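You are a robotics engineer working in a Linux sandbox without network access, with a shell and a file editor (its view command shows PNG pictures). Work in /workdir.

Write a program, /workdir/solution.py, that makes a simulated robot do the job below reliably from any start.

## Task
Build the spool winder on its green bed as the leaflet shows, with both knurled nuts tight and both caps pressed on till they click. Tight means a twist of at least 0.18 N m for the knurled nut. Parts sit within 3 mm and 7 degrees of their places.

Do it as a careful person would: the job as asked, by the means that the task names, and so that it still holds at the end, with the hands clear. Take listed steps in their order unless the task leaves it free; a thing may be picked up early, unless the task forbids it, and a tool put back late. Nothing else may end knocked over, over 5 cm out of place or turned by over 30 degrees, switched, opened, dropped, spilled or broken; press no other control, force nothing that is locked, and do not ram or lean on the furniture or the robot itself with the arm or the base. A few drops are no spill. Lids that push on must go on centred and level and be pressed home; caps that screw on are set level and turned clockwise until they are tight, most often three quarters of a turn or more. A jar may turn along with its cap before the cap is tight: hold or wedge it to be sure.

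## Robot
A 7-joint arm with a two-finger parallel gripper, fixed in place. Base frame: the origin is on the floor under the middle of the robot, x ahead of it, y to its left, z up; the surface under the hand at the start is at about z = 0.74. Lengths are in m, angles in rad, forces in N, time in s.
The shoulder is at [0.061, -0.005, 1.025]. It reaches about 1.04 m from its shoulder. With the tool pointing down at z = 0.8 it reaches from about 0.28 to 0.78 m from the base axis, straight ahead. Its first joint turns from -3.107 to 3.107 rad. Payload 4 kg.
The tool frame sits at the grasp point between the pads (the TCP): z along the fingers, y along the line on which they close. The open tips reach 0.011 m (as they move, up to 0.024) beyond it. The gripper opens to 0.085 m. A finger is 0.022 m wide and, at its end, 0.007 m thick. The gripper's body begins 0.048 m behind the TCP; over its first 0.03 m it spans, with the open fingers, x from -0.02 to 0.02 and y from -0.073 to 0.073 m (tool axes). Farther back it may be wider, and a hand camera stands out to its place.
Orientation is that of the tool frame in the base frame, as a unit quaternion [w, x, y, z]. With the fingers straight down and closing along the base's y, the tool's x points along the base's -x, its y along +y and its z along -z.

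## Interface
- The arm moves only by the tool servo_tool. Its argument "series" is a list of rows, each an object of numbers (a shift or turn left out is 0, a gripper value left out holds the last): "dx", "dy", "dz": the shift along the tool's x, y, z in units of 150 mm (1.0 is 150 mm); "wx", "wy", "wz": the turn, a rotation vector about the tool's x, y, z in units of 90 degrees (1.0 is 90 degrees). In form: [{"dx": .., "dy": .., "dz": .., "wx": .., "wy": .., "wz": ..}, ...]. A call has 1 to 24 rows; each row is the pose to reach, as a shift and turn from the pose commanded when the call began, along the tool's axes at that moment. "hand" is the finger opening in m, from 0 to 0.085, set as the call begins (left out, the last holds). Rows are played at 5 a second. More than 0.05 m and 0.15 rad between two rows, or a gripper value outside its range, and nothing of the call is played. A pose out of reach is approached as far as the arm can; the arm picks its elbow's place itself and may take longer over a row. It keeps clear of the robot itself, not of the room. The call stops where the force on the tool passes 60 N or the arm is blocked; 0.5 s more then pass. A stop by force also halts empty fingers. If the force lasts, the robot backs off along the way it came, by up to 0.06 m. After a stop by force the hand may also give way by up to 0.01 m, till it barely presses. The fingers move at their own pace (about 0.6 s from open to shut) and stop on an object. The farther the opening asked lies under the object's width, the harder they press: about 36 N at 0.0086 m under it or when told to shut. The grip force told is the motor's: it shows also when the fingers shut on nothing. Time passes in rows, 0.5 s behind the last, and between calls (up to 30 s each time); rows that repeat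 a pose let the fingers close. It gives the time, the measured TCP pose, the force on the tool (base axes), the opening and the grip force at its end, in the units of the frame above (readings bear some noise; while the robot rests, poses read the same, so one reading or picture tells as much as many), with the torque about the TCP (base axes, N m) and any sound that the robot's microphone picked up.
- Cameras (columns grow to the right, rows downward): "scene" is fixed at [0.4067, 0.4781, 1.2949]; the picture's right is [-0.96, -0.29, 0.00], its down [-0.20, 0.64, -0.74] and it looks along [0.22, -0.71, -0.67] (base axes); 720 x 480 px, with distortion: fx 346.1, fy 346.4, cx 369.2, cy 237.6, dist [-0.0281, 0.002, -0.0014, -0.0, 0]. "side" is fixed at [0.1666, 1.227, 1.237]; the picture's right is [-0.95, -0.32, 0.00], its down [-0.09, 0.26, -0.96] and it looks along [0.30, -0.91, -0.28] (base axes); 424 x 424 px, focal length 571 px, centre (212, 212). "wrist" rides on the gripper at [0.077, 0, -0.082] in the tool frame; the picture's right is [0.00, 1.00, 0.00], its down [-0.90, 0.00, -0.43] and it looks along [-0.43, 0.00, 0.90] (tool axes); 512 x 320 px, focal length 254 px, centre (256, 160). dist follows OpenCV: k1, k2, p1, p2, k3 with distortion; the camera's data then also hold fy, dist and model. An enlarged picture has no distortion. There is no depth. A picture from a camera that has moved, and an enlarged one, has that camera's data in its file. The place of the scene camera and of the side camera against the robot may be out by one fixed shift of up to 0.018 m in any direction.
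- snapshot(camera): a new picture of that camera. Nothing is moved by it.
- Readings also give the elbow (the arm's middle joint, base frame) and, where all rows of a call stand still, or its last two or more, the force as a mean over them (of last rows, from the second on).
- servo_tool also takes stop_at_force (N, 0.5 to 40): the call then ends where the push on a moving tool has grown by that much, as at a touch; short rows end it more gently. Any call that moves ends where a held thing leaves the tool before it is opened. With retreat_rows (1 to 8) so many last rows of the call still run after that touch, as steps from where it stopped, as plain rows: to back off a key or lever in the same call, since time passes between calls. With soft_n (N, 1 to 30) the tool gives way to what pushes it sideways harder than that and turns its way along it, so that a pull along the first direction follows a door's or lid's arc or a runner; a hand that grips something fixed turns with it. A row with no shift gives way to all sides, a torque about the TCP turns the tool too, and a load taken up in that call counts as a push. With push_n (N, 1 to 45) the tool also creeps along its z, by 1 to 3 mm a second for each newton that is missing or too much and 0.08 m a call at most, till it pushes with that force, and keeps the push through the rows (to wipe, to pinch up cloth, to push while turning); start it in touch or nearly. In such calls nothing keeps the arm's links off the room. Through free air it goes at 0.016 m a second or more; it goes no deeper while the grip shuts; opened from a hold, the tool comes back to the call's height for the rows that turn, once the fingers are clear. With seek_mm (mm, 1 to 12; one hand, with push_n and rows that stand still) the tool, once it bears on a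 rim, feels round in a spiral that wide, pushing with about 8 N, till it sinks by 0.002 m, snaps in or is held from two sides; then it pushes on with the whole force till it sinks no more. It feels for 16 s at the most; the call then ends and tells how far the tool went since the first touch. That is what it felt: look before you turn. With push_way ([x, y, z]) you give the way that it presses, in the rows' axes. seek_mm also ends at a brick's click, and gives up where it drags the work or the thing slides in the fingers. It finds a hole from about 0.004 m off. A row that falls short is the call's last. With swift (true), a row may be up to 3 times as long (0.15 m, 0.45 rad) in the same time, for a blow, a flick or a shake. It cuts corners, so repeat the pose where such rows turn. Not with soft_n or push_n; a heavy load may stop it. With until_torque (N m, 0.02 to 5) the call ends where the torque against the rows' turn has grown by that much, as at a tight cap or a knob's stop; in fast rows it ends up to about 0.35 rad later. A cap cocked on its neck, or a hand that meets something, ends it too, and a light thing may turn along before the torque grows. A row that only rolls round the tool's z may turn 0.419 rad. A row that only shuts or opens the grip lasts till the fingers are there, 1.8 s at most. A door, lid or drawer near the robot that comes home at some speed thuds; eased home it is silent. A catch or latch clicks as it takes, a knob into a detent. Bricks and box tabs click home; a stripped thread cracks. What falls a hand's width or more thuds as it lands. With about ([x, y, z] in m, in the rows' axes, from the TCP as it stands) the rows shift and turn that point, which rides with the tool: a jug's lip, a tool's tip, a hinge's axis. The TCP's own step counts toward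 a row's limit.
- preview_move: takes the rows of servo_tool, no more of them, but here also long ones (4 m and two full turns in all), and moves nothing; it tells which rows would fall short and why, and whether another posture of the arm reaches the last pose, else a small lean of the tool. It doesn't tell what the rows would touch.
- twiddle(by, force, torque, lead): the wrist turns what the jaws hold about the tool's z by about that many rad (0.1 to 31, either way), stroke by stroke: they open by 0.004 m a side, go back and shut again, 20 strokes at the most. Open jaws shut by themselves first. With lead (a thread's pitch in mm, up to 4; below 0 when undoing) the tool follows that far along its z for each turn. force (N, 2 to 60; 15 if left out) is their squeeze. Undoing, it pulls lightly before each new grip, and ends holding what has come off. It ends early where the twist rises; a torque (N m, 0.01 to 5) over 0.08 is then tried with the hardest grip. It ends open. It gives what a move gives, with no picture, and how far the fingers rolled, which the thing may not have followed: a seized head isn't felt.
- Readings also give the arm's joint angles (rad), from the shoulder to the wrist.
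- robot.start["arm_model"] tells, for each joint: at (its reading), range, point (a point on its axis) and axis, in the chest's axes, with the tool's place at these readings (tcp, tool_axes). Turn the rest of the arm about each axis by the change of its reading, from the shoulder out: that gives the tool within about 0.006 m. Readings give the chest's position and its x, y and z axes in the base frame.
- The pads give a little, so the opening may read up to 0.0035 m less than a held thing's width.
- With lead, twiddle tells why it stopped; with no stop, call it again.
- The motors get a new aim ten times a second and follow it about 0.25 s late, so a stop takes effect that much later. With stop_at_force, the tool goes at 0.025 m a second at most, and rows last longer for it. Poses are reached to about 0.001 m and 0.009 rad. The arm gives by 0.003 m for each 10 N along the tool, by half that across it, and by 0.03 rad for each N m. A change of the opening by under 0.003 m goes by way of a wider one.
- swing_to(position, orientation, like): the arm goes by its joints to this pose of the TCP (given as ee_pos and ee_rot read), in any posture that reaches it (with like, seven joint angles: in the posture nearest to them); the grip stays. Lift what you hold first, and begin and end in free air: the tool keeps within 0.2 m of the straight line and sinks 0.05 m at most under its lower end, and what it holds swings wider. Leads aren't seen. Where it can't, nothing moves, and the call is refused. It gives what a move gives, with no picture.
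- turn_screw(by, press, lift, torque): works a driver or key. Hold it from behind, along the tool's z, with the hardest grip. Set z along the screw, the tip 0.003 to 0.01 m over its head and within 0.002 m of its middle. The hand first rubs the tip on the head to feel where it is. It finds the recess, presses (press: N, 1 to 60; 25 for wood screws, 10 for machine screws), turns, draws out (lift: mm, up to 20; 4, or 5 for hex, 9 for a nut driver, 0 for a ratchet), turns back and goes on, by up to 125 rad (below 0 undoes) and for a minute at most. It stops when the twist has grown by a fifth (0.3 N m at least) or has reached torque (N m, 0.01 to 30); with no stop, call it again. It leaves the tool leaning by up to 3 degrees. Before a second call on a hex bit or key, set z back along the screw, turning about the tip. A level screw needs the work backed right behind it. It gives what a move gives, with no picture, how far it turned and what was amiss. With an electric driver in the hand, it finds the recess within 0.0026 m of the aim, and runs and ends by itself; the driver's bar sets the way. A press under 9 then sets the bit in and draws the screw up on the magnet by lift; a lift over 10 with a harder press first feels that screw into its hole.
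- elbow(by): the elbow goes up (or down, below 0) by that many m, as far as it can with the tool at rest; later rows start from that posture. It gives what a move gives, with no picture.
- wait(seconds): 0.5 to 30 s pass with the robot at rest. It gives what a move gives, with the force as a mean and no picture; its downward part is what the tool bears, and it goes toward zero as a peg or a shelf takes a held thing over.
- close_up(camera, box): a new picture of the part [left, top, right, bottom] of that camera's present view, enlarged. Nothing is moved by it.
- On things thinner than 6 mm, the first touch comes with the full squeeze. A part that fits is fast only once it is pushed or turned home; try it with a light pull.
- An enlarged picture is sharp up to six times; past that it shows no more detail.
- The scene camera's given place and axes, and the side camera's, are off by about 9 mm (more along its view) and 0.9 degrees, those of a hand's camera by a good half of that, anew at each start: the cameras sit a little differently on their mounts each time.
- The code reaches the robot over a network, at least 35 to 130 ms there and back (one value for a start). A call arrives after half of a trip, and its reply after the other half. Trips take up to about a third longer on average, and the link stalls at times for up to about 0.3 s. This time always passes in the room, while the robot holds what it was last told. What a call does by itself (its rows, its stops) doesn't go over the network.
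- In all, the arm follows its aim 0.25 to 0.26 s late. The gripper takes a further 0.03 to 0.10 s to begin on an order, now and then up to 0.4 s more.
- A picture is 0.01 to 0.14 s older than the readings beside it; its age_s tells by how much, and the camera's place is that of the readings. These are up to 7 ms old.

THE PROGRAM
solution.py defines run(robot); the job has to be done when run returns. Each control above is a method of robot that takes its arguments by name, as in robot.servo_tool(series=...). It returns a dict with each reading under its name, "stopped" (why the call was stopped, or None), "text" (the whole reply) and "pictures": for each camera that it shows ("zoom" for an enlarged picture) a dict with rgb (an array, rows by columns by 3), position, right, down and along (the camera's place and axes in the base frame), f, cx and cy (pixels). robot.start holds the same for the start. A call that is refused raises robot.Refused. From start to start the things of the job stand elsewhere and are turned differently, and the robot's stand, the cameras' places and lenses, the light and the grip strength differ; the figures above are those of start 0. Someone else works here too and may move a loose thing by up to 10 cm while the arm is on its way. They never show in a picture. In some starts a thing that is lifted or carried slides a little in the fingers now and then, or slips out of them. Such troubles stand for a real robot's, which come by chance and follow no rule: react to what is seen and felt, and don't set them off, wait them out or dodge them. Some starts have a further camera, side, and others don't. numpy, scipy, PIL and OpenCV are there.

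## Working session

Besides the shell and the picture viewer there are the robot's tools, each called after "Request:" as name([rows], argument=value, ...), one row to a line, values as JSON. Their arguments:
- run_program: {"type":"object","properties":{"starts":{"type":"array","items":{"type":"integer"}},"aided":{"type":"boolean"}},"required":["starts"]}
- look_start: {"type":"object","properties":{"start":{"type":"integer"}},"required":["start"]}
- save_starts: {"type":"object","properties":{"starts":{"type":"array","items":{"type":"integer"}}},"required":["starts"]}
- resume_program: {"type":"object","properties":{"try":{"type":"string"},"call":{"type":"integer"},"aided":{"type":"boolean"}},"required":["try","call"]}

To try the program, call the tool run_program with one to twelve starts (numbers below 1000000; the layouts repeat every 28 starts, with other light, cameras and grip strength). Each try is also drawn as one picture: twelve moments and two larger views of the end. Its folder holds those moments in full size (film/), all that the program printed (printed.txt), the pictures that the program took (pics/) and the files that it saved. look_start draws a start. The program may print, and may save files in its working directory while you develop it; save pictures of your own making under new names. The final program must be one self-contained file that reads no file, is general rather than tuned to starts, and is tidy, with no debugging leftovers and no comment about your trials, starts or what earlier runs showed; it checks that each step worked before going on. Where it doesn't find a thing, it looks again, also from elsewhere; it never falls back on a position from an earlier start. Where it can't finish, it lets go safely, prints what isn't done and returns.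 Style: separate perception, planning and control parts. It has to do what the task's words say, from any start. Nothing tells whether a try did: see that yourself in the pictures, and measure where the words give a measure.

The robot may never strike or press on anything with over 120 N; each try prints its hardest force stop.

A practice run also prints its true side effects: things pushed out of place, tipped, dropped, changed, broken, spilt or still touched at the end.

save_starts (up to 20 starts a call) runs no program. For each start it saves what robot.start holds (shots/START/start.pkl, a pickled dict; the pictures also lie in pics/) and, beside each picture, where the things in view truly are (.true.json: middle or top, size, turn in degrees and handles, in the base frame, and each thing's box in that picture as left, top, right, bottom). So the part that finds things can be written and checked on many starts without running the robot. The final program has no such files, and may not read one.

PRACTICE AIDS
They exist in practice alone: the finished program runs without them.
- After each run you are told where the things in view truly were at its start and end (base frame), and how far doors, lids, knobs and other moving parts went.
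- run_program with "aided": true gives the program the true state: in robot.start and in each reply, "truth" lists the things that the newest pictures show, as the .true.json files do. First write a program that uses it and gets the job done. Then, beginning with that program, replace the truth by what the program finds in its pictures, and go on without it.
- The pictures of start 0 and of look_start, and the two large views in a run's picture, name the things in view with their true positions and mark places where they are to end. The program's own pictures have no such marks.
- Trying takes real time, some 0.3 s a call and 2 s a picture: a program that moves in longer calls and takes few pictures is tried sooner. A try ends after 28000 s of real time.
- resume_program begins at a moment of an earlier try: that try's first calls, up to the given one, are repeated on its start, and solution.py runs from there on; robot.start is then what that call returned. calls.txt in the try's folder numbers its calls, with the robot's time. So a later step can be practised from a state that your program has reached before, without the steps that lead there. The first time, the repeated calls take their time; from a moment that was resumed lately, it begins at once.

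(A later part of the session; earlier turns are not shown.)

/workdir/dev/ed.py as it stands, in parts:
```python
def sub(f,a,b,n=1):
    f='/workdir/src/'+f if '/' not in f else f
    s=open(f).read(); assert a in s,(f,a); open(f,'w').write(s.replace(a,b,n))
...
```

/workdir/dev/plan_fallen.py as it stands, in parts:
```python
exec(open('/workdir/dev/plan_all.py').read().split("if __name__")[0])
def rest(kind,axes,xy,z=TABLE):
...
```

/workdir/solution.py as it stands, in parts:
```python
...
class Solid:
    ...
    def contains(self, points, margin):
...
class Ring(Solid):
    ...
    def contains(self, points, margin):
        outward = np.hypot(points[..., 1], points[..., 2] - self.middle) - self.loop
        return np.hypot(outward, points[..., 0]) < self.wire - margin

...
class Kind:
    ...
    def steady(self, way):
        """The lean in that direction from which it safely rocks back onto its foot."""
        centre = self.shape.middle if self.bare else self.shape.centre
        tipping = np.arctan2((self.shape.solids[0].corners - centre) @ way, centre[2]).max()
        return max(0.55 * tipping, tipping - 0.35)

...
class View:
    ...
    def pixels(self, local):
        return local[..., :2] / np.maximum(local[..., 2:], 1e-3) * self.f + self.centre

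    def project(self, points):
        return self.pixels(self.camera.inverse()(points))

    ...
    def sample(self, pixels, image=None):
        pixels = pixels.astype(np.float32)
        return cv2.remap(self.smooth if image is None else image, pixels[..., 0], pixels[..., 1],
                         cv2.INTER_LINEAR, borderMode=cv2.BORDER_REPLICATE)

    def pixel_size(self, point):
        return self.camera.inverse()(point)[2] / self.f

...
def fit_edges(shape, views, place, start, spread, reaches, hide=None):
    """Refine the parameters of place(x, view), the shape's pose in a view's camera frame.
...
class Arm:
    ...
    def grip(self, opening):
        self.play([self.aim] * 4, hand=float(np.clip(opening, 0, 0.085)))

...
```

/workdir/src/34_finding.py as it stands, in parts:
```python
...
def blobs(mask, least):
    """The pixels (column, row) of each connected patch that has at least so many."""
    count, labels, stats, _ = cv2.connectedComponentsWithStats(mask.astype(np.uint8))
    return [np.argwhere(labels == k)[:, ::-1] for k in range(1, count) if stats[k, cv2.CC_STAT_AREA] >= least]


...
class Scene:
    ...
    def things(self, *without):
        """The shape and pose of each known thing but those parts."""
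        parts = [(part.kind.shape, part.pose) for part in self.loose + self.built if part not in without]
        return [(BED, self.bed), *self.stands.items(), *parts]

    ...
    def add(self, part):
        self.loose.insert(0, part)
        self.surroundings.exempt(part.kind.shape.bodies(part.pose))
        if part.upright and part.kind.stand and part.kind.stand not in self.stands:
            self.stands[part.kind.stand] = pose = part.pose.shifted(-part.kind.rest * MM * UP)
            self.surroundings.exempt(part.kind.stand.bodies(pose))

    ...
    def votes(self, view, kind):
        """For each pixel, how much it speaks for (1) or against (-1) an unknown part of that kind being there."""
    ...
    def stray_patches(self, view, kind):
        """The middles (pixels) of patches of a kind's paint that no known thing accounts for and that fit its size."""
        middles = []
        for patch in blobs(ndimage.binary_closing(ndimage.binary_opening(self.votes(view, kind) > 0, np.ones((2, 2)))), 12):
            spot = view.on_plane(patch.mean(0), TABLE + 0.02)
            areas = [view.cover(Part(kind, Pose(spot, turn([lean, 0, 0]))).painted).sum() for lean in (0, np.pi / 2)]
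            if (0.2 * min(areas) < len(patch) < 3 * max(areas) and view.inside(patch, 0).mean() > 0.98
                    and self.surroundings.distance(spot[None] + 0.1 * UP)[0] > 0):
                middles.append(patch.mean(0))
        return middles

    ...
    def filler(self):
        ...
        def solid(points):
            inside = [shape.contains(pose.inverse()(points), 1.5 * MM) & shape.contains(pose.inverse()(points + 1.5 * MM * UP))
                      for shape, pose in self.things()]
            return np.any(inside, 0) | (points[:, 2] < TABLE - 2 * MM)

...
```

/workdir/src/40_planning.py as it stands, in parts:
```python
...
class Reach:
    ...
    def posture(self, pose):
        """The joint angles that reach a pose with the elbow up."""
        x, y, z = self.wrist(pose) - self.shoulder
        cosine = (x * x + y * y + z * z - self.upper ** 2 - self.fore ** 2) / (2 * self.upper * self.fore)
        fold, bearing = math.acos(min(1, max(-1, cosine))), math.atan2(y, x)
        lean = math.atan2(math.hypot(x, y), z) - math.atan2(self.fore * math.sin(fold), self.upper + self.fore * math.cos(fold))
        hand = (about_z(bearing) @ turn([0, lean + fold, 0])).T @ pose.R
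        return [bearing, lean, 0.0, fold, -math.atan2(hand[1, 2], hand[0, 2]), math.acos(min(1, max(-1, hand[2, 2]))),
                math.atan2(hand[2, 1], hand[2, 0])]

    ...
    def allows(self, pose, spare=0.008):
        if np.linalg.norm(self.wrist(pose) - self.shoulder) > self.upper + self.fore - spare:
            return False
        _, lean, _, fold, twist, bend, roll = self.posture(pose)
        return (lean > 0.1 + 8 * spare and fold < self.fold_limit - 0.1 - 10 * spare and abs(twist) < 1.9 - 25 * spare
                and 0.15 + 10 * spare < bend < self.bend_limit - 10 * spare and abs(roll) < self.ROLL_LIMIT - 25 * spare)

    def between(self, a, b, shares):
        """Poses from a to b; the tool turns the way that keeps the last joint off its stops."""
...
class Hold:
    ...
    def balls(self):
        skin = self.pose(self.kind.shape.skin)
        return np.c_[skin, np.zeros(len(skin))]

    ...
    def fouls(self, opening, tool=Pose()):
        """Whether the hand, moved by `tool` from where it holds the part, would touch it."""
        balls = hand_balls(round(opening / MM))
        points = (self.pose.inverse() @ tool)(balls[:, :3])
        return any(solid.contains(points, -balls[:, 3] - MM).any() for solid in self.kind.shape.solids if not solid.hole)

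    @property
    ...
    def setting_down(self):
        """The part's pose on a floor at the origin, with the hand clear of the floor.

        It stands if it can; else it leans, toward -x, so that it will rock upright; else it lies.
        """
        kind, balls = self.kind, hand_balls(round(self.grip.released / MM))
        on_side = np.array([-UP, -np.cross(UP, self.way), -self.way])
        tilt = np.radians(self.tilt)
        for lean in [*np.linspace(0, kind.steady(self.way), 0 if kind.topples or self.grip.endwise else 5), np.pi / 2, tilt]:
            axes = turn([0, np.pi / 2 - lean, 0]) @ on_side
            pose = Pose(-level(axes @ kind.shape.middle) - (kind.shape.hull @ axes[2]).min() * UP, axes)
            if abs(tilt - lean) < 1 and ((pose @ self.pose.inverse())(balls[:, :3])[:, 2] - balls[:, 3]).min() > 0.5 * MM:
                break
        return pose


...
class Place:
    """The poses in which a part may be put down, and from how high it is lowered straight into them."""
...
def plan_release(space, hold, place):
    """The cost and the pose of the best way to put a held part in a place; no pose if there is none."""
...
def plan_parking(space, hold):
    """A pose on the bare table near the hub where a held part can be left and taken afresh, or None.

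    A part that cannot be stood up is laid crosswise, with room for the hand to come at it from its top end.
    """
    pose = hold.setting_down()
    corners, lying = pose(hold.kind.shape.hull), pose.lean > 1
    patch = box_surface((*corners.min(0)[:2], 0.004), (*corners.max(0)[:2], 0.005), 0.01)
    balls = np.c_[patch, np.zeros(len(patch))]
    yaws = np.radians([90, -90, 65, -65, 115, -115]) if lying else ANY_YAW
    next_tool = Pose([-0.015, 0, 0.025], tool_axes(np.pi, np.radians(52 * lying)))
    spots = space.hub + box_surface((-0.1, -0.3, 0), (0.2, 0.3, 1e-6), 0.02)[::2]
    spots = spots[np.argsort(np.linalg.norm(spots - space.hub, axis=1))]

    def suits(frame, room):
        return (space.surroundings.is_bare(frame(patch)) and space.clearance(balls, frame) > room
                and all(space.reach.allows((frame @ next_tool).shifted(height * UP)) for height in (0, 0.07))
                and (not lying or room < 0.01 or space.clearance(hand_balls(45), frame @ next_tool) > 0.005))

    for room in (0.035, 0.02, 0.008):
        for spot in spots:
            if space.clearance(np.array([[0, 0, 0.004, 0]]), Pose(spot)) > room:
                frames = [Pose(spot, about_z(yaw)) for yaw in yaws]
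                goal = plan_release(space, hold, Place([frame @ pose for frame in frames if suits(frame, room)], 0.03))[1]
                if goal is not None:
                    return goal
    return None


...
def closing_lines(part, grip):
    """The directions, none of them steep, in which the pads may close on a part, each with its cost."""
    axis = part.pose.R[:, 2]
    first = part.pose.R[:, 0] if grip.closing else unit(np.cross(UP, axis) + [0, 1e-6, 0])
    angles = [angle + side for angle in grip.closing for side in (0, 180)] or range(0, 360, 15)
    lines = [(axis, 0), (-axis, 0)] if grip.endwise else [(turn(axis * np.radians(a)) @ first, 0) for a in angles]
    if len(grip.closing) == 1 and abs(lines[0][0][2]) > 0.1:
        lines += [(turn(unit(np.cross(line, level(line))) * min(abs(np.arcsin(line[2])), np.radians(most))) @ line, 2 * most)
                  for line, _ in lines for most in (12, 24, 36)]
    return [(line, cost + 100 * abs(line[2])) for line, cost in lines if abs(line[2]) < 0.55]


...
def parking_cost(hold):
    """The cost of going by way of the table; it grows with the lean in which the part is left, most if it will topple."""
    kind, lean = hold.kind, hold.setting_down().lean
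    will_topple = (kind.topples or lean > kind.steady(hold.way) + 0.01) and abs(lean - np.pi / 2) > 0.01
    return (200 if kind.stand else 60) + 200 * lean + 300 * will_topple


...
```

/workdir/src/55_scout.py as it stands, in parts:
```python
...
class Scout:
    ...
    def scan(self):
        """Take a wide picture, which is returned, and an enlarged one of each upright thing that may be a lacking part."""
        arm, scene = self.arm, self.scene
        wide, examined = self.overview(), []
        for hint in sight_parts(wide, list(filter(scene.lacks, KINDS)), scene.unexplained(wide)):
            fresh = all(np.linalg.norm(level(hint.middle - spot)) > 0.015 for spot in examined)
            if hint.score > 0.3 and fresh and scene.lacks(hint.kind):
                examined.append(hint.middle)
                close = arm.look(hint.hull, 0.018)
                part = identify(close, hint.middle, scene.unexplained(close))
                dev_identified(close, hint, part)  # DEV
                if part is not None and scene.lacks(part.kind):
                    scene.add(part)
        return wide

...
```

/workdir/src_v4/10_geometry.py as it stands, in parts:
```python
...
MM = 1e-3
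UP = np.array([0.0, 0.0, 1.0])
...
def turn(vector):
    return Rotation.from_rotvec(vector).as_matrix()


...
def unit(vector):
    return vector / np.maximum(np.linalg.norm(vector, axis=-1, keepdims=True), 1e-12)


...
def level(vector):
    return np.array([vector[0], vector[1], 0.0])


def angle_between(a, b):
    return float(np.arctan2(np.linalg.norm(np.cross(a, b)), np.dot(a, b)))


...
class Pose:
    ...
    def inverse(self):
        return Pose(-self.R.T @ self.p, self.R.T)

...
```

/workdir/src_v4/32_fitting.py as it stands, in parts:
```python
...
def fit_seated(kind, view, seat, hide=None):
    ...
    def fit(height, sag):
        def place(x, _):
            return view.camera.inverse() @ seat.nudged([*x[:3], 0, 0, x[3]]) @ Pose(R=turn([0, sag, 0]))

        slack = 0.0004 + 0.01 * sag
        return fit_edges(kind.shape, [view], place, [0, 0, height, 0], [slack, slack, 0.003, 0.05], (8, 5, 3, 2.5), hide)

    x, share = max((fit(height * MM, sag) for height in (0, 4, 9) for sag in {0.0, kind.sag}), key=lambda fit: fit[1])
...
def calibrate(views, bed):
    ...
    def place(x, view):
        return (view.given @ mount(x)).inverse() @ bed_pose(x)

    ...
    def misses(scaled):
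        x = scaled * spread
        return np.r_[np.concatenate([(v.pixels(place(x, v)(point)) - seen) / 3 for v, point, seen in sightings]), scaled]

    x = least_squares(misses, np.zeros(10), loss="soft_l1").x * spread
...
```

```bash
cd /workdir; cat src/00_head.py src/15_hand.py src/33_fallen.py
```

```text
"""Builds the spool winder on its bed, step by step as the leaflet shows."""

import math
import re
from dataclasses import dataclass, replace
from functools import cached_property, lru_cache, partial
from itertools import groupby, product, takewhile

import cv2
import numpy as np
from scipy import ndimage
from scipy.optimize import least_squares
from scipy.spatial.transform import Rotation

def tip_reach(opening):
    """How far the finger tips stand beyond the TCP."""
    return np.sqrt(0.057 ** 2 - ((opening - 0.011) / 2) ** 2) - 0.0328


def finger_boxes(opening):
    """Corner pairs of boxes, in the tool's frame, round the pads and the links behind them."""
    half, tip = opening / 2, tip_reach(opening)
    boxes = [((-0.011, half, tip - 0.019), (0.011, half + 0.009, tip)),
             ((-0.011, half, tip - 0.038), (0.011, half + 0.014, tip - 0.019)),
             ((-0.020, half, tip - 0.062), (0.020, half + 0.032, tip - 0.038))]
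    mirror = np.array([1, -1, 1])
    return [(np.minimum(side * low, side * high), np.maximum(side * low, side * high))
            for low, high in np.array(boxes) for side in (1, mirror)]


# ---------------------------------------------------------------------------
# Perception: parts that have fallen and may lie anyhow
# ---------------------------------------------------------------------------

class Silhouette:
    """A coarse map of a picture's votes: above 0 where it shows a part's paint, below where the part would show."""

    SPAN = 36                    # cells across the part

    def __init__(self, view, votes, shape, spot):
        self.view, self.scale = view, view.pixel_size(spot) * self.SPAN / shape.size
        self.votes = cv2.resize(votes, None, fx=self.scale, fy=self.scale, interpolation=cv2.INTER_AREA)

    def stencil(self, bodies):
        mask = np.zeros(self.votes.shape, np.uint8)
        for corners in bodies:
            fill_hull(mask, (self.view.project(corners) + 0.5) * self.scale - 0.5)
        return mask

    def score(self, bodies):
        return float((self.stencil(bodies) * self.votes).sum())

    def sight_line(self, bodies, middle):
        """The direction in which `middle` lies if the bodies are shifted to gather the most votes."""
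        mask, reach = self.stencil(bodies), self.SPAN // 3
        left, top, width, height = cv2.boundingRect(mask)
        pixel = self.view.project(middle)
        if width:
            window = np.pad(self.votes, reach)[top:top + height + 2 * reach, left:left + width + 2 * reach]
            scores = cv2.matchTemplate(window, np.float32(mask[top:top + height, left:left + width]), cv2.TM_CCORR)
            pixel = pixel + (np.array(cv2.minMaxLoc(scores)[3]) - reach) / self.scale
        return unit(self.view.on_plane(pixel, middle[2]) - self.view.camera.p)


def meeting_point(eyes, directions):
    across = [np.eye(3) - np.outer(direction, direction) for direction in directions]
    return np.linalg.lstsq(np.concatenate(across), np.concatenate([a @ eye for a, eye in zip(across, eyes)]))[0]


def attitudes(kind):
    """Rotations that spread evenly over all the ways in which a part can lie."""
    heights = np.linspace(1, 0 if kind.reversible else -1, 80 if kind.reversible else 160)
    spins = np.radians(np.arange(0, 360, 18)) if kind.symmetry == 1 else [0.0]
    return [about_z(2.4 * k) @ turn([0, np.arccos(height), 0]) @ about_z(spin)
            for k, height in enumerate(heights) for spin in spins]


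class Study:
    """Works out how a part lies near a spot, from several views of it: first by its paint, then by its edges."""

    def __init__(self, kind, views, scene, line):
        self.kind, self.shape, self.views = kind, kind.shape, views
        votes = [scene.votes(view, kind) for view in views]
        crowding = sum(view.sample(view.project(line)[None], ndimage.gaussian_filter(
            np.maximum(vote, 0), self.shape.size / 5 / view.pixel_size(line[8])))[0] for view, vote in zip(views, votes))
        self.spot = line[crowding.argmax()]
        self.maps = [Silhouette(view, vote, self.shape, self.spot) for view, vote in zip(views, votes)]
        self.hide, self.solid = scene.hider(), scene.filler()
        corners = np.concatenate([solid.corners for solid in kind.painted])
        self.centre = (corners.min(0) + corners.max(0)) / 2
        self.arms = np.array([np.linalg.norm(np.cross(axis, corners - self.centre), axis=1).max() for axis in np.eye(3)])

    def bodies(self, pose):
        return [pose(solid.corners) for solid in self.kind.painted]

    def moved(self, pose, step):
        """The pose after a step in the part's own axes; its turn is given by the travel of the outermost points."""
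        return pose @ Pose(step[:3]).leaned(step[3:] / self.arms, self.centre + step[:3])

    def aligned(self, axes):
        """The pose with those axes that best covers the part's paint."""
        pose = Pose(self.spot - axes @ self.centre, axes)
        lines = [silhouette.sight_line(self.bodies(pose), self.spot) for silhouette in self.maps]
        return pose.shifted(meeting_point([view.camera.p for view in self.views], lines) - self.spot)

    def votes(self, pose):
        sunk = max(0.0, TABLE - pose(self.shape.hull)[:, 2].min() - 0.05 * self.shape.size) / self.shape.size
        return sum(silhouette.score(self.bodies(pose)) for silhouette in self.maps) - 2000 * sunk

    def area(self, pose):
        return max(1, sum(silhouette.stencil(self.bodies(pose)).sum() for silhouette in self.maps))

    def climbed(self, pose):
        """Shift and turn a pose in ever smaller steps while it gathers more votes."""
        best = self.votes(pose)
        for size in self.shape.size * np.array([0.08, 0.08, 0.04, 0.04, 0.02, 0.02]):
            for step in np.diag(np.minimum(size, np.r_[1, 1, 1, 0.3 * self.arms])):
                for tried in (self.moved(pose, step), self.moved(pose, -step)):
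                    value = self.votes(tried)
                    if value > best:
                        best, pose = value, tried
                        break
        return pose

    def refined(self, pose, reaches):
        x, _ = fit_edges(self.shape, self.views, lambda x, view: view.camera.inverse() @ self.moved(pose, x),
                         np.zeros(6), [0.003] * 6, reaches, self.hide)
        return self.moved(pose, x)

    def matches(self, pose):
        """For each point of the part's outline in each view, how well (0 to 1) it lies on an edge."""
        matches = [np.zeros(1)]
        for view in self.views:
            _, pixels, normals = view.outline(self.shape, view.camera.inverse() @ pose, self.hide)
            if len(pixels):
                offset, strength = view.edges(pixels, normals, 2.5)
                matches.append(np.minimum(strength / (2 * View.EDGE_FLOOR), 1) * np.exp(-0.5 * (offset / 1.3) ** 2))
        return np.concatenate(matches)

    def unlike(self, poses, count):
        """The first few of those poses that differ in attitude."""
        axes, chosen = slice(0, 3) if self.kind.symmetry == 1 else 2, []
        for pose in poses:
            if all(np.abs(pose.R[:, axes] - other.R[:, axes]).max() > 0.3 for other in chosen):
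                chosen.append(pose)
        return chosen[:count]

    def solve(self):
        """The part as it most likely lies; its score, from 0 to 1, tells how well the views bear it out."""
        guesses = sorted(map(self.aligned, attitudes(self.kind)), key=self.votes, reverse=True)[:14]
        peaks = self.unlike(sorted(map(self.climbed, guesses), key=self.votes, reverse=True), 4)
        points, area = len(self.matches(peaks[0])) + 50, self.area(peaks[0])
        flips = [about_z(np.pi), turn([np.pi, 0, 0])][self.kind.symmetry != 1:]
        others = [about_z(peaks[0].yaw)] + [pose.R @ flip for pose in peaks[:2] for flip in flips]

        def judged(pose):
            buried = self.solid(pose(self.shape.hull)).mean()
            return (self.matches(pose) - 0.3).sum() / points + 0.5 * self.votes(pose) / area - buried, pose

        fits = [judged(self.refined(pose, (10, 6, 4))) for pose in peaks + list(map(self.aligned, others))]
        chance = np.random.default_rng(0)
        for rivals, tries, spread in ((5, 5, 3), (3, 7, 3), (2, 8, 3), (1, 12, 2), (1, 8, 1)):
            for pose in self.unlike([pose for _, pose in sorted(fits, key=lambda fit: -fit[0])], rivals):
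                steps = chance.normal(0, spread * MM, (tries, 6)) * [0.4, 0.4, 0.4, 1, 1, 1]
                fits += [judged(self.refined(self.moved(pose, step), (7, 4, 2.5))) for step in steps]
        pose = max(fits, key=lambda fit: fit[0])[1]
        self.dbg = (self.matches(pose).mean(), self.votes(pose) / self.area(pose), self.solid(pose(self.shape.hull)).mean(), [(round(np.degrees(p.lean)), round(max(v for v, q in fits if q is p), 2)) for p in self.unlike([pose for _, pose in sorted(fits, key=lambda fit: -fit[0])], 3)])  # DEV
        score = self.matches(pose).mean() * np.clip(0.5 + self.votes(pose) / self.area(pose), 0, 1)
        return Part(self.kind, settled(self.kind, pose), score)


def settled(kind, pose):
    """A fitted pose, made exact where the part plainly stands upright or on the table."""
    middle = pose(kind.shape.middle)
    if kind.reversible and pose.R[:, 2] @ [-0.3, 0, 1] < 0:
        pose = pose.leaned(np.pi * pose.R[:, 0], middle)
    if pose.lean < 0.07:
        pose = Pose(pose.p, about_z(pose.yaw))
    height = pose(kind.shape.hull)[:, 2].min() - TABLE
    return pose.shifted(-height * UP) if height < 2.5 * MM else pose
```

```bash
cd /workdir; cat > /tmp/e4.py <<'E'
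import sys; sys.path.insert(0,'/workdir/dev')
from ed import *
sub('00_head.py','from scipy.spatial.transform import Rotation\n','from scipy.spatial.transform import Rotation\n')
sub('32_fitting.py','''        slack = 0.0004 + 0.01 * sag
        return fit_edges(kind.shape, [view], place, [0, 0, height, 0], [slack, slack, 0.003, 0.05], (8, 5, 3, 2.5), hide)
''','''        spreads = [0.0004 + 0.01 * sag] * 2 + [0.003, 0.05]
        return fit_edges(kind.shape, [view], place, [0, 0, height, 0], spreads, (8, 5, 3, 2.5), hide)
''')
sub('32_fitting.py','''        return np.r_[np.concatenate([(v.pixels(place(x, v)(point)) - seen) / 3 for v, point, seen in sightings]), scaled]
''','''        offsets = [(view.pixels(place(x, view)(point)) - seen) / 3 for view, point, seen in sightings]
        return np.concatenate([*offsets, scaled])
''')
sub('33_fallen.py','''        crowding = sum(view.sample(view.project(line)[None], ndimage.gaussian_filter(
            np.maximum(vote, 0), self.shape.size / 5 / view.pixel_size(line[8])))[0] for view, vote in zip(views, votes))
''','''        blurs = [ndimage.gaussian_filter(np.maximum(vote, 0), self.shape.size / 5 / view.pixel_size(line[8]))
                 for view, vote in zip(views, votes)]
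        crowding = sum(view.sample(view.project(line)[None], blur)[0] for view, blur in zip(views, blurs))
''')
sub('33_fallen.py','''        self.arms = np.array([np.linalg.norm(np.cross(axis, corners - self.centre), axis=1).max() for axis in np.eye(3)])
''','''        self.arms = np.linalg.norm(np.cross(np.eye(3)[:, None], corners - self.centre), axis=2).max(1)
''')
sub('34_finding.py','''        middles = []
        for patch in blobs(ndimage.binary_closing(ndimage.binary_opening(self.votes(view, kind) > 0, np.ones((2, 2)))), 12):
''','''        middles, painted = [], ndimage.binary_opening(self.votes(view, kind) > 0, np.ones((2, 2)))
        for patch in blobs(ndimage.binary_closing(painted), 12):
''')
sub('34_finding.py','''            inside = [shape.contains(pose.inverse()(points), 1.5 * MM) & shape.contains(pose.inverse()(points + 1.5 * MM * UP))
                      for shape, pose in self.things()]
''','''            raised = points + 1.5 * MM * UP
            inside = [shape.contains(pose.inverse()(points), 1.5 * MM) & shape.contains(pose.inverse()(raised))
                      for shape, pose in self.things()]
''')
sub('40_planning.py','''        lean = math.atan2(math.hypot(x, y), z) - math.atan2(self.fore * math.sin(fold), self.upper + self.fore * math.cos(fold))
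''','''        lean = (math.atan2(math.hypot(x, y), z)
                - math.atan2(self.fore * math.sin(fold), self.upper + self.fore * math.cos(fold)))
''')
sub('40_planning.py','''        return (lean > 0.1 + 8 * spare and fold < self.fold_limit - 0.1 - 10 * spare and abs(twist) < 1.9 - 25 * spare
                and 0.15 + 10 * spare < bend < self.bend_limit - 10 * spare and abs(roll) < self.ROLL_LIMIT - 25 * spare)
''','''        return (lean > 0.1 + 8 * spare and fold < self.fold_limit - 0.1 - 10 * spare
                and abs(twist) < 1.9 - 25 * spare and 0.15 + 10 * spare < bend < self.bend_limit - 10 * spare
                and abs(roll) < self.ROLL_LIMIT - 25 * spare)
''')
sub('40_planning.py','''        return any(solid.contains(points, -balls[:, 3] - MM).any() for solid in self.kind.shape.solids if not solid.hole)
''','''        solids = (solid for solid in self.kind.shape.solids if not solid.hole)
        return any(solid.contains(points, -balls[:, 3] - MM).any() for solid in solids)
''')
sub('40_planning.py','''        tilt = np.radians(self.tilt)
        for lean in [*np.linspace(0, kind.steady(self.way), 0 if kind.topples or self.grip.endwise else 5), np.pi / 2, tilt]:
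''','''        tilt = np.radians(self.tilt)
        rocking = [] if kind.topples or self.grip.endwise else np.linspace(0, kind.steady(self.way), 5)
        for lean in [*rocking, np.pi / 2, tilt]:
''')
sub('40_planning.py','''            if abs(tilt - lean) < 1 and ((pose @ self.pose.inverse())(balls[:, :3])[:, 2] - balls[:, 3]).min() > 0.5 * MM:
''','''            lowest = ((pose @ self.pose.inverse())(balls[:, :3])[:, 2] - balls[:, 3]).min()
            if abs(tilt - lean) < 1 and lowest > 0.5 * MM:
''')
sub('40_planning.py','''                goal = plan_release(space, hold, Place([frame @ pose for frame in frames if suits(frame, room)], 0.03))[1]
''','''                place = Place([frame @ pose for frame in frames if suits(frame, room)], 0.03)
                goal = plan_release(space, hold, place)[1]
''')
sub('40_planning.py','''        lines += [(turn(unit(np.cross(line, level(line))) * min(abs(np.arcsin(line[2])), np.radians(most))) @ line, 2 * most)
                  for line, _ in lines for most in (12, 24, 36)]
''','''        lines += [(levelled(line, np.radians(most)), 2 * most) for line, _ in lines for most in (12, 24, 36)]
''')
sub('10_geometry.py','''def angle_between(a, b):''','''def levelled(direction, most):
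    """A direction turned toward the level by that angle at most."""
    return turn(unit(np.cross(direction, level(direction))) * min(abs(np.arcsin(direction[2])), most)) @ direction


def angle_between(a, b):''')
sub('40_planning.py','''"""The cost of going by way of the table; it grows with the lean in which the part is left, most if it will topple."""''','''"""The cost of going by way of the table; it grows with the lean in which the part is left there."""''')
sub('55_scout.py','''"""Take a wide picture, which is returned, and an enlarged one of each upright thing that may be a lacking part."""''','''"""Take a wide picture, which is returned, and an enlarged one of each thing that may be a lacking part."""''')
E
python3 /tmp/e4.py; dev/build.sh final;  awk 'length>120' solution.py; grep -n "swing_onto" solution.py | head -3; dev/build.sh; cat > dev/check.py <<'E'
"""Judge a try from the reply's true end positions (pasted on stdin)."""
E
ls runs/037_start3 | grep -v "^v0\|^v1\|^ck\|^study"; cat runs/037_start3/calls.txt | head -5
```

```text
57:def swing_onto(a, b):
calls.txt
film
film.png
log.txt
map.png
pics
printed.txt
solution.py
1 1.4 s servo_tool
2 9.5 s swing_to
3 10.9 s servo_tool
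4 11.8 s servo_tool
5 11.9 s close_up
```

```bash
cd /workdir; python3 - <<'E'
import re,ast
s=''.join(l for f in sorted(__import__('glob').glob('src/*.py')) for l in open(f) if not l.rstrip().endswith('# DEV'))
t=ast.parse(s)
names=set()
for n in ast.walk(t):
    if isinstance(n,(ast.FunctionDef,ast.ClassDef)): names.add(n.name)
    if isinstance(n,ast.Name) and isinstance(n.ctx,ast.Store): names.add(n.id)
    if isinstance(n,ast.Attribute) and isinstance(n.ctx,ast.Store): names.add(n.attr)
    if isinstance(n,ast.arg): names.add(n.arg)
    if isinstance(n,ast.alias): names.add(n.asname or n.name)
print([n for n in sorted(names) if len(re.findall(r'\b'+re.escape(n)+r'\b',s))<2])
E
```

```text
['__call__', '__matmul__', 'swing_onto']
```

Request:
run_program(starts=[121,122,123,124,125,126,127])

```text
start 121: the program ran to its end; ended at 1365 s after 615 calls; force stops 0; side effects: none; picture: runs/038_start121/film.png
truly, at the start (base frame, m): large gear middle [0.701, 0.091, 0.767], turned -15.0 degrees; medium gear middle [0.521, 0.031, 0.748], turned -152.0 degrees; spindle gear middle [0.394, -0.114, 0.777], turned -141.0 degrees; gear bridge middle [0.69, -0.17, 0.756], turned -90.0 degrees; spacer middle [0.818, -0.502, 0.748], turned 158.0 degrees; spacer middle [0.432, -0.191, 0.748], turned 145.0 degrees; crank handle middle [0.593, 0.102, 0.76], turned 166.0 degrees; bare spool middle [0.647, -0.49, 0.76], turned -20.0 degrees; thread guide middle [0.69, -0.455, 0.774], turned -90.0 degrees; cone disc middle [0.56, -0.4, 0.745], turned -123.0 degrees; silk cone middle [0.379, -0.422, 0.777], turned -118.0 degrees; knurled nut middle [0.359, -0.179, 0.747], turned 79.0 degrees; knurled nut middle [0.388, -0.538, 0.747], turned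 60.0 degrees; crank cap middle [0.51, -0.335, 0.747], turned -172.0 degrees; spool cap middle [0.761, -0.36, 0.747], turned 172.0 degrees
truly, at the end (base frame, m): large gear middle [0.53, -0.115, 0.779], turned -90.0 degrees; medium gear middle [0.53, -0.173, 0.76], turned 122.0 degrees; spindle gear middle [0.53, -0.209, 0.789], turned -32.0 degrees; gear bridge middle [0.53, -0.161, 0.772], turned -90.0 degrees; spacer middle [0.531, -0.064, 0.76], turned -142.0 degrees; spacer middle [0.53, -0.257, 0.76], turned 135.0 degrees; crank handle middle [0.53, -0.138, 0.816], turned -90.0 degrees; bare spool middle [0.53, -0.208, 0.798], turned -51.0 degrees; thread guide middle [0.597, -0.182, 0.786], turned -89.0 degrees; cone disc middle [0.591, -0.252, 0.757], turned -102.0 degrees; silk cone middle [0.591, -0.251, 0.799], turned -98.0 degrees; knurled nut middle [0.53, -0.258, 0.783], turned -135.0 degrees; knurled nut middle [0.53, -0.064, 0.783], turned 98.0 degrees; crank cap middle [0.53, -0.115, 0.814], turned -153.0 degrees; spool cap middle [0.53, -0.209, 0.826], turned -128.0 degrees; spool winder leaflet middle [0.869, -0.098, 0.873], turned -90.0 degrees
knurled nut: it is no longer where it was
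The spool winder is built.

start 122: the program ran to its end; ended at 1590 s after 705 calls; force stops 0; side effects: none; picture: runs/038_start122/film.png
truly, at the start (base frame, m): large gear middle [0.5, 0.198, 0.767], turned 107.0 degrees; medium gear middle [0.401, 0.32, 0.748], turned -148.0 degrees; spindle gear middle [0.724, 0.21, 0.777], turned 68.0 degrees; gear bridge middle [0.691, 0.033, 0.756], turned -87.0 degrees; spacer middle [0.457, -0.135, 0.748], turned -99.0 degrees; spacer middle [0.417, 0.041, 0.748], turned -108.0 degrees; crank handle middle [0.653, 0.259, 0.76], turned 107.0 degrees; bare spool middle [0.395, -0.233, 0.76], turned 87.0 degrees; thread guide middle [0.69, -0.255, 0.774], turned -90.0 degrees; cone disc middle [0.834, -0.249, 0.745], turned 158.0 degrees; silk cone middle [0.483, -0.232, 0.777], turned -106.0 degrees; knurled nut middle [0.628, -0.243, 0.747], turned 121.0 degrees; knurled nut middle [0.644, -0.164, 0.747], turned 15.0 degrees; crank cap middle [0.67, -0.112, 0.747], turned 81.0 degrees; spool cap middle [0.398, -0.051, 0.747], turned -77.0 degrees
truly, at the end (base frame, m): large gear middle [0.53, 0.085, 0.779], turned 90.0 degrees; medium gear middle [0.53, 0.028, 0.76], turned -120.0 degrees; spindle gear middle [0.53, -0.009, 0.789], turned 180.0 degrees; gear bridge middle [0.531, 0.039, 0.772], turned -90.0 degrees; spacer middle [0.529, 0.136, 0.76], turned 23.0 degrees; spacer middle [0.529, -0.058, 0.76], turned -157.0 degrees; crank handle middle [0.529, 0.062, 0.816], turned -90.0 degrees; bare spool middle [0.531, -0.008, 0.798], turned 56.0 degrees; thread guide middle [0.597, 0.019, 0.786], turned -91.0 degrees; cone disc middle [0.591, -0.051, 0.757], turned 79.0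 degrees; silk cone middle [0.591, -0.05, 0.799], turned -76.0 degrees; knurled nut middle [0.53, 0.136, 0.783], turned -62.0 degrees; knurled nut middle [0.53, -0.058, 0.783], turned 180.0 degrees; crank cap middle [0.53, 0.085, 0.814], turned 111.0 degrees; spool cap middle [0.53, -0.009, 0.826], turned -78.0 degrees; spool winder leaflet middle [0.879, 0.03, 0.873], turned -90.0 degrees
large gear: it is no longer where it was
spindle gear: it is not in the fingers
The spool winder is built.

start 123: the program ran to its end; ended at 1298 s after 549 calls; force stops 0; side effects: none; picture: runs/038_start123/film.png
truly, at the start (base frame, m): large gear middle [0.517, 0.408, 0.767], turned 124.0 degrees; medium gear middle [0.575, 0.307, 0.748], turned -84.0 degrees; spindle gear middle [0.718, 0.411, 0.777], turned 125.0 degrees; gear bridge middle [0.69, 0.133, 0.756], turned -93.0 degrees; spacer middle [0.573, -0.167, 0.748], turned 136.0 degrees; spacer middle [0.632, -0.099, 0.748], turned -26.0 degrees; crank handle middle [0.655, 0.3, 0.76], turned 90.0 degrees; bare spool middle [0.379, -0.012, 0.76], turned -108.0 degrees; thread guide middle [0.69, -0.155, 0.774], turned -90.0 degrees; cone disc middle [0.678, -0.039, 0.745], turned 111.0 degrees; silk cone middle [0.382, 0.159, 0.777], turned 163.0 degrees; knurled nut middle [0.339, -0.154, 0.747], turned -141.0 degrees; knurled nut middle [0.441, 0.247, 0.747], turned 59.0 degrees; crank cap middle [0.423, 0.084, 0.747], turned -73.0 degrees; spool cap middle [0.741, 0.138, 0.747], turned 61.0 degrees
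truly, at the end (base frame, m): large gear middle [0.53, 0.185, 0.779], turned 91.0 degrees; medium gear middle [0.53, 0.127, 0.76], turned 40.0 degrees; spindle gear middle [0.53, 0.09, 0.789], turned 119.0 degrees; gear bridge middle [0.53, 0.139, 0.772], turned -90.0 degrees; spacer middle [0.531, 0.042, 0.76], turned 177.0 degrees; spacer middle [0.53, 0.236, 0.76], turned 63.0 degrees; crank handle middle [0.529, 0.162, 0.816], turned -89.0 degrees; bare spool middle [0.531, 0.09, 0.798], turned -48.0 degrees; thread guide middle [0.597, 0.118, 0.786], turned -90.0 degrees; cone disc middle [0.592, 0.048, 0.757], turned 107.0 degrees; silk cone middle [0.591, 0.047, 0.799], turned 143.0 degrees; knurled nut middle [0.53, 0.236, 0.783], turned 46.0 degrees; knurled nut middle [0.53, 0.042, 0.783], turned 176.0 degrees; crank cap middle [0.53, 0.185, 0.814], turned -4.0 degrees; spool cap middle [0.53, 0.09, 0.826], turned -79.0 degrees; spool winder leaflet middle [0.872, 0.123, 0.873], turned -92.0 degrees
medium gear: it is no longer where it was
medium gear: it is not in the fingers
The spool winder is built.

start 124: the program ran to its end; ended at 1553 s after 660 calls; force stops 0; side effects: none; picture: runs/038_start124/film.png
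truly, at the start (base frame, m): large gear middle [0.464, 0.037, 0.767], turned 165.0 degrees; medium gear middle [0.384, -0.166, 0.748], turned -135.0 degrees; spindle gear middle [0.63, 0.046, 0.777], turned -100.0 degrees; gear bridge middle [0.69, -0.17, 0.756], turned -90.0 degrees; spacer middle [0.811, -0.481, 0.748], turned 68.0 degrees; spacer middle [0.45, -0.11, 0.748], turned 160.0 degrees; crank handle middle [0.66, 0.162, 0.76], turned -66.0 degrees; bare spool middle [0.576, -0.53, 0.76], turned -21.0 degrees; thread guide middle [0.69, -0.455, 0.774], turned -90.0 degrees; cone disc middle [0.328, -0.338, 0.745], turned -144.0 degrees; silk cone middle [0.411, -0.439, 0.777], turned 67.0 degrees; knurled nut middle [0.73, -0.406, 0.747], turned 134.0 degrees; knurled nut middle [0.618, -0.419, 0.747], turned -60.0 degrees; crank cap middle [0.662, -0.357, 0.747], turned -150.0 degrees; spool cap middle [0.41, -0.282, 0.747], turned -71.0 degrees
truly, at the end (base frame, m): large gear middle [0.53, -0.115, 0.779], turned 90.0 degrees; medium gear middle [0.53, -0.173, 0.76], turned 177.0 degrees; spindle gear middle [0.53, -0.209, 0.789], turned 96.0 degrees; gear bridge middle [0.529, -0.16, 0.772], turned -90.0 degrees; spacer middle [0.531, -0.064, 0.76], turned -72.0 degrees; spacer middle [0.53, -0.258, 0.76], turned 140.0 degrees; crank handle middle [0.53, -0.138, 0.816], turned -89.0 degrees; bare spool middle [0.53, -0.209, 0.798], turned -150.0 degrees; thread guide middle [0.597, -0.182, 0.786], turned -89.0 degrees; cone disc middle [0.592, -0.252, 0.757], turned -125.0 degrees; silk cone middle [0.592, -0.252, 0.799], turned 81.0 degrees; knurled nut middle [0.53, -0.258, 0.783], turned 13.0 degrees; knurled nut middle [0.53, -0.064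, 0.783], turned 103.0 degrees; crank cap middle [0.53, -0.115, 0.814], turned -129.0 degrees; spool cap middle [0.53, -0.209, 0.826], turned -52.0 degrees; spool winder leaflet middle [0.879, -0.17, 0.873], turned -90.0 degrees
large gear: it is no longer where it was
spindle gear: it is not in the fingers
The spool winder is built.

start 125: the program ran to its end; ended at 1117 s after 500 calls; force stops 0; side effects: none; picture: runs/038_start125/film.png
truly, at the start (base frame, m): large gear middle [0.412, 0.196, 0.767], turned -152.0 degrees; medium gear middle [0.67, 0.361, 0.748], turned -137.0 degrees; spindle gear middle [0.473, 0.106, 0.777], turned 107.0 degrees; gear bridge middle [0.74, 0.08, 0.756], turned -90.0 degrees; spacer middle [0.733, -0.285, 0.748], turned -102.0 degrees; spacer middle [0.738, -0.141, 0.748], turned 84.0 degrees; crank handle middle [0.495, 0.347, 0.76], turned 14.0 degrees; bare spool middle [0.624, -0.089, 0.76], turned 141.0 degrees; thread guide middle [0.74, -0.205, 0.774], turned -90.0 degrees; cone disc middle [0.749, -0.077, 0.745], turned 122.0 degrees; silk cone middle [0.381, -0.01, 0.777], turned -20.0 degrees; knurled nut middle [0.439, -0.103, 0.747], turned -90.0 degrees; knurled nut middle [0.568, -0.115, 0.747], turned 117.0 degrees; crank cap middle [0.557, -0.228, 0.747], turned 80.0 degrees; spool cap middle [0.467, -0.187, 0.747], turned -6.0 degrees; floss card middle [0.559, 0.497, 0.763], turned -90.0 degrees
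truly, at the end (base frame, m): large gear middle [0.58, 0.135, 0.779], turned -90.0 degrees; medium gear middle [0.58, 0.077, 0.76], turned -79.0 degrees; spindle gear middle [0.58, 0.041, 0.789], turned 0.0 degrees; gear bridge middle [0.581, 0.09, 0.772], turned -90.0 degrees; spacer middle [0.58, 0.187, 0.76], turned -101.0 degrees; spacer middle [0.581, -0.007, 0.76], turned 65.0 degrees; crank handle middle [0.579, 0.112, 0.816], turned -90.0 degrees; bare spool middle [0.581, 0.042, 0.798], turned -150.0 degrees; thread guide middle [0.647, 0.068, 0.786], turned -89.0 degrees; cone disc middle [0.642, -0.001, 0.757], turned 172.0 degrees; silk cone middle [0.642, -0.002, 0.799], turned -20.0 degrees; knurled nut middle [0.58, 0.186, 0.783], turned 78.0 degrees; knurled nut middle [0.58, -0.008, 0.783], turned -84.0 degrees; crank cap middle [0.58, 0.135, 0.814], turned 110.0 degrees; spool cap middle [0.58, 0.041, 0.826], turned 14.0 degrees; spool winder leaflet middle [0.9, 0.029, 0.873], turned -92.0 degrees
The spool winder is built.

start 126: the program ran to its end; ended at 1181 s after 517 calls; force stops 0; side effects: none; picture: runs/038_start126/film.png
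truly, at the start (base frame, m): large gear middle [0.422, 0.326, 0.767], turned -108.0 degrees; medium gear middle [0.579, 0.433, 0.748], turned 152.0 degrees; spindle gear middle [0.814, 0.375, 0.777], turned -148.0 degrees; gear bridge middle [0.74, 0.13, 0.756], turned -90.0 degrees; spacer middle [0.593, -0.074, 0.748], turned -23.0 degrees; spacer middle [0.484, 0.148, 0.748], turned -35.0 degrees; crank handle middle [0.667, 0.364, 0.76], turned 164.0 degrees; bare spool middle [0.676, -0.161, 0.76], turned -51.0 degrees; thread guide middle [0.74, -0.155, 0.774], turned -90.0 degrees; cone disc middle [0.493, -0.112, 0.745], turned -96.0 degrees; silk cone middle [0.748, -0.096, 0.777], turned -11.0 degrees; knurled nut middle [0.805, -0.158, 0.747], turned -154.0 degrees; knurled nut middle [0.452, 0.027, 0.747], turned 175.0 degrees; crank cap middle [0.681, 0.195, 0.747], turned -144.0 degrees; spool cap middle [0.492, -0.01, 0.747], turned -10.0 degrees
truly, at the end (base frame, m): large gear middle [0.58, 0.186, 0.779], turned -90.0 degrees; medium gear middle [0.58, 0.128, 0.76], turned -159.0 degrees; spindle gear middle [0.58, 0.091, 0.789], turned -120.0 degrees; gear bridge middle [0.579, 0.14, 0.772], turned -90.0 degrees; spacer middle [0.58, 0.236, 0.76], turned -104.0 degrees; spacer middle [0.58, 0.043, 0.76], turned -15.0 degrees; crank handle middle [0.58, 0.162, 0.816], turned -90.0 degrees; bare spool middle [0.579, 0.091, 0.798], turned 19.0 degrees; thread guide middle [0.647, 0.119, 0.786], turned -90.0 degrees; cone disc middle [0.64, 0.048, 0.757], turned -85.0 degrees; silk cone middle [0.641, 0.048, 0.799], turned 9.0 degrees; knurled nut middle [0.58, 0.236, 0.783], turned 53.0 degrees; knurled nut middle [0.58, 0.042, 0.783],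 turned -32.0 degrees; crank cap middle [0.58, 0.185, 0.814], turned -124.0 degrees; spool cap middle [0.58, 0.091, 0.826], turned 0.0 degrees; spool winder leaflet middle [0.909, 0.126, 0.873], turned -90.0 degrees
The spool winder is built.

start 127: the program ran to its end; ended at 1337 s after 585 calls; force stops 0; side effects: none; picture: runs/038_start127/film.png
truly, at the start (base frame, m): large gear middle [0.493, 0.152, 0.767], turned 147.0 degrees; medium gear middle [0.63, 0.351, 0.748], turned -83.0 degrees; spindle gear middle [0.702, 0.346, 0.777], turned -20.0 degrees; gear bridge middle [0.79, 0.13, 0.756], turned -90.0 degrees; spacer middle [0.669, -0.19, 0.748], turned -80.0 degrees; spacer middle [0.681, -0.03, 0.748], turned -132.0 degrees; crank handle middle [0.484, 0.393, 0.76], turned -111.0 degrees; bare spool middle [0.518, -0.195, 0.76], turned 38.0 degrees; thread guide middle [0.79, -0.155, 0.774], turned -90.0 degrees; cone disc middle [0.738, -0.216, 0.745], turned -17.0 degrees; silk cone middle [0.629, -0.099, 0.777], turned 153.0 degrees; knurled nut middle [0.713, -0.14, 0.747], turned -40.0 degrees; knurled nut middle [0.457, 0.063, 0.747], turned -43.0 degrees; crank cap middle [0.862, -0.206, 0.747], turned 140.0 degrees; spool cap middle [0.631, -0.036, 0.747], turned -80.0 degrees
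truly, at the end (base frame, m): large gear middle [0.63, 0.186, 0.779], turned 90.0 degrees; medium gear middle [0.63, 0.127, 0.76], turned -38.0 degrees; spindle gear middle [0.63, 0.091, 0.789], turned 27.0 degrees; gear bridge middle [0.631, 0.14, 0.772], turned -90.0 degrees; spacer middle [0.631, 0.236, 0.76], turned -42.0 degrees; crank handle middle [0.63, 0.162, 0.816], turned -90.0 degrees; bare spool middle [0.63, 0.091, 0.798], turned 107.0 degrees; thread guide middle [0.697, 0.118, 0.786], turned -90.0 degrees; cone disc middle [0.69, 0.049, 0.757], turned -57.0 degrees; silk cone middle [0.69, 0.049, 0.799], turned 172.0 degrees; knurled nut middle [0.63, 0.042, 0.783], turned 115.0 degrees; knurled nut middle [0.63, 0.236, 0.783], turned 95.0 degrees; crank cap middle [0.63, 0.185, 0.814], turned -163.0 degrees; spool cap middle [0.63, 0.091, 0.826], turned -70.0 degrees; spool winder leaflet middle [0.962, 0.174, 0.873], turned -87.0 degrees
large gear: it is no longer where it was
large gear: it is not in the fingers
The spool winder is built.
```

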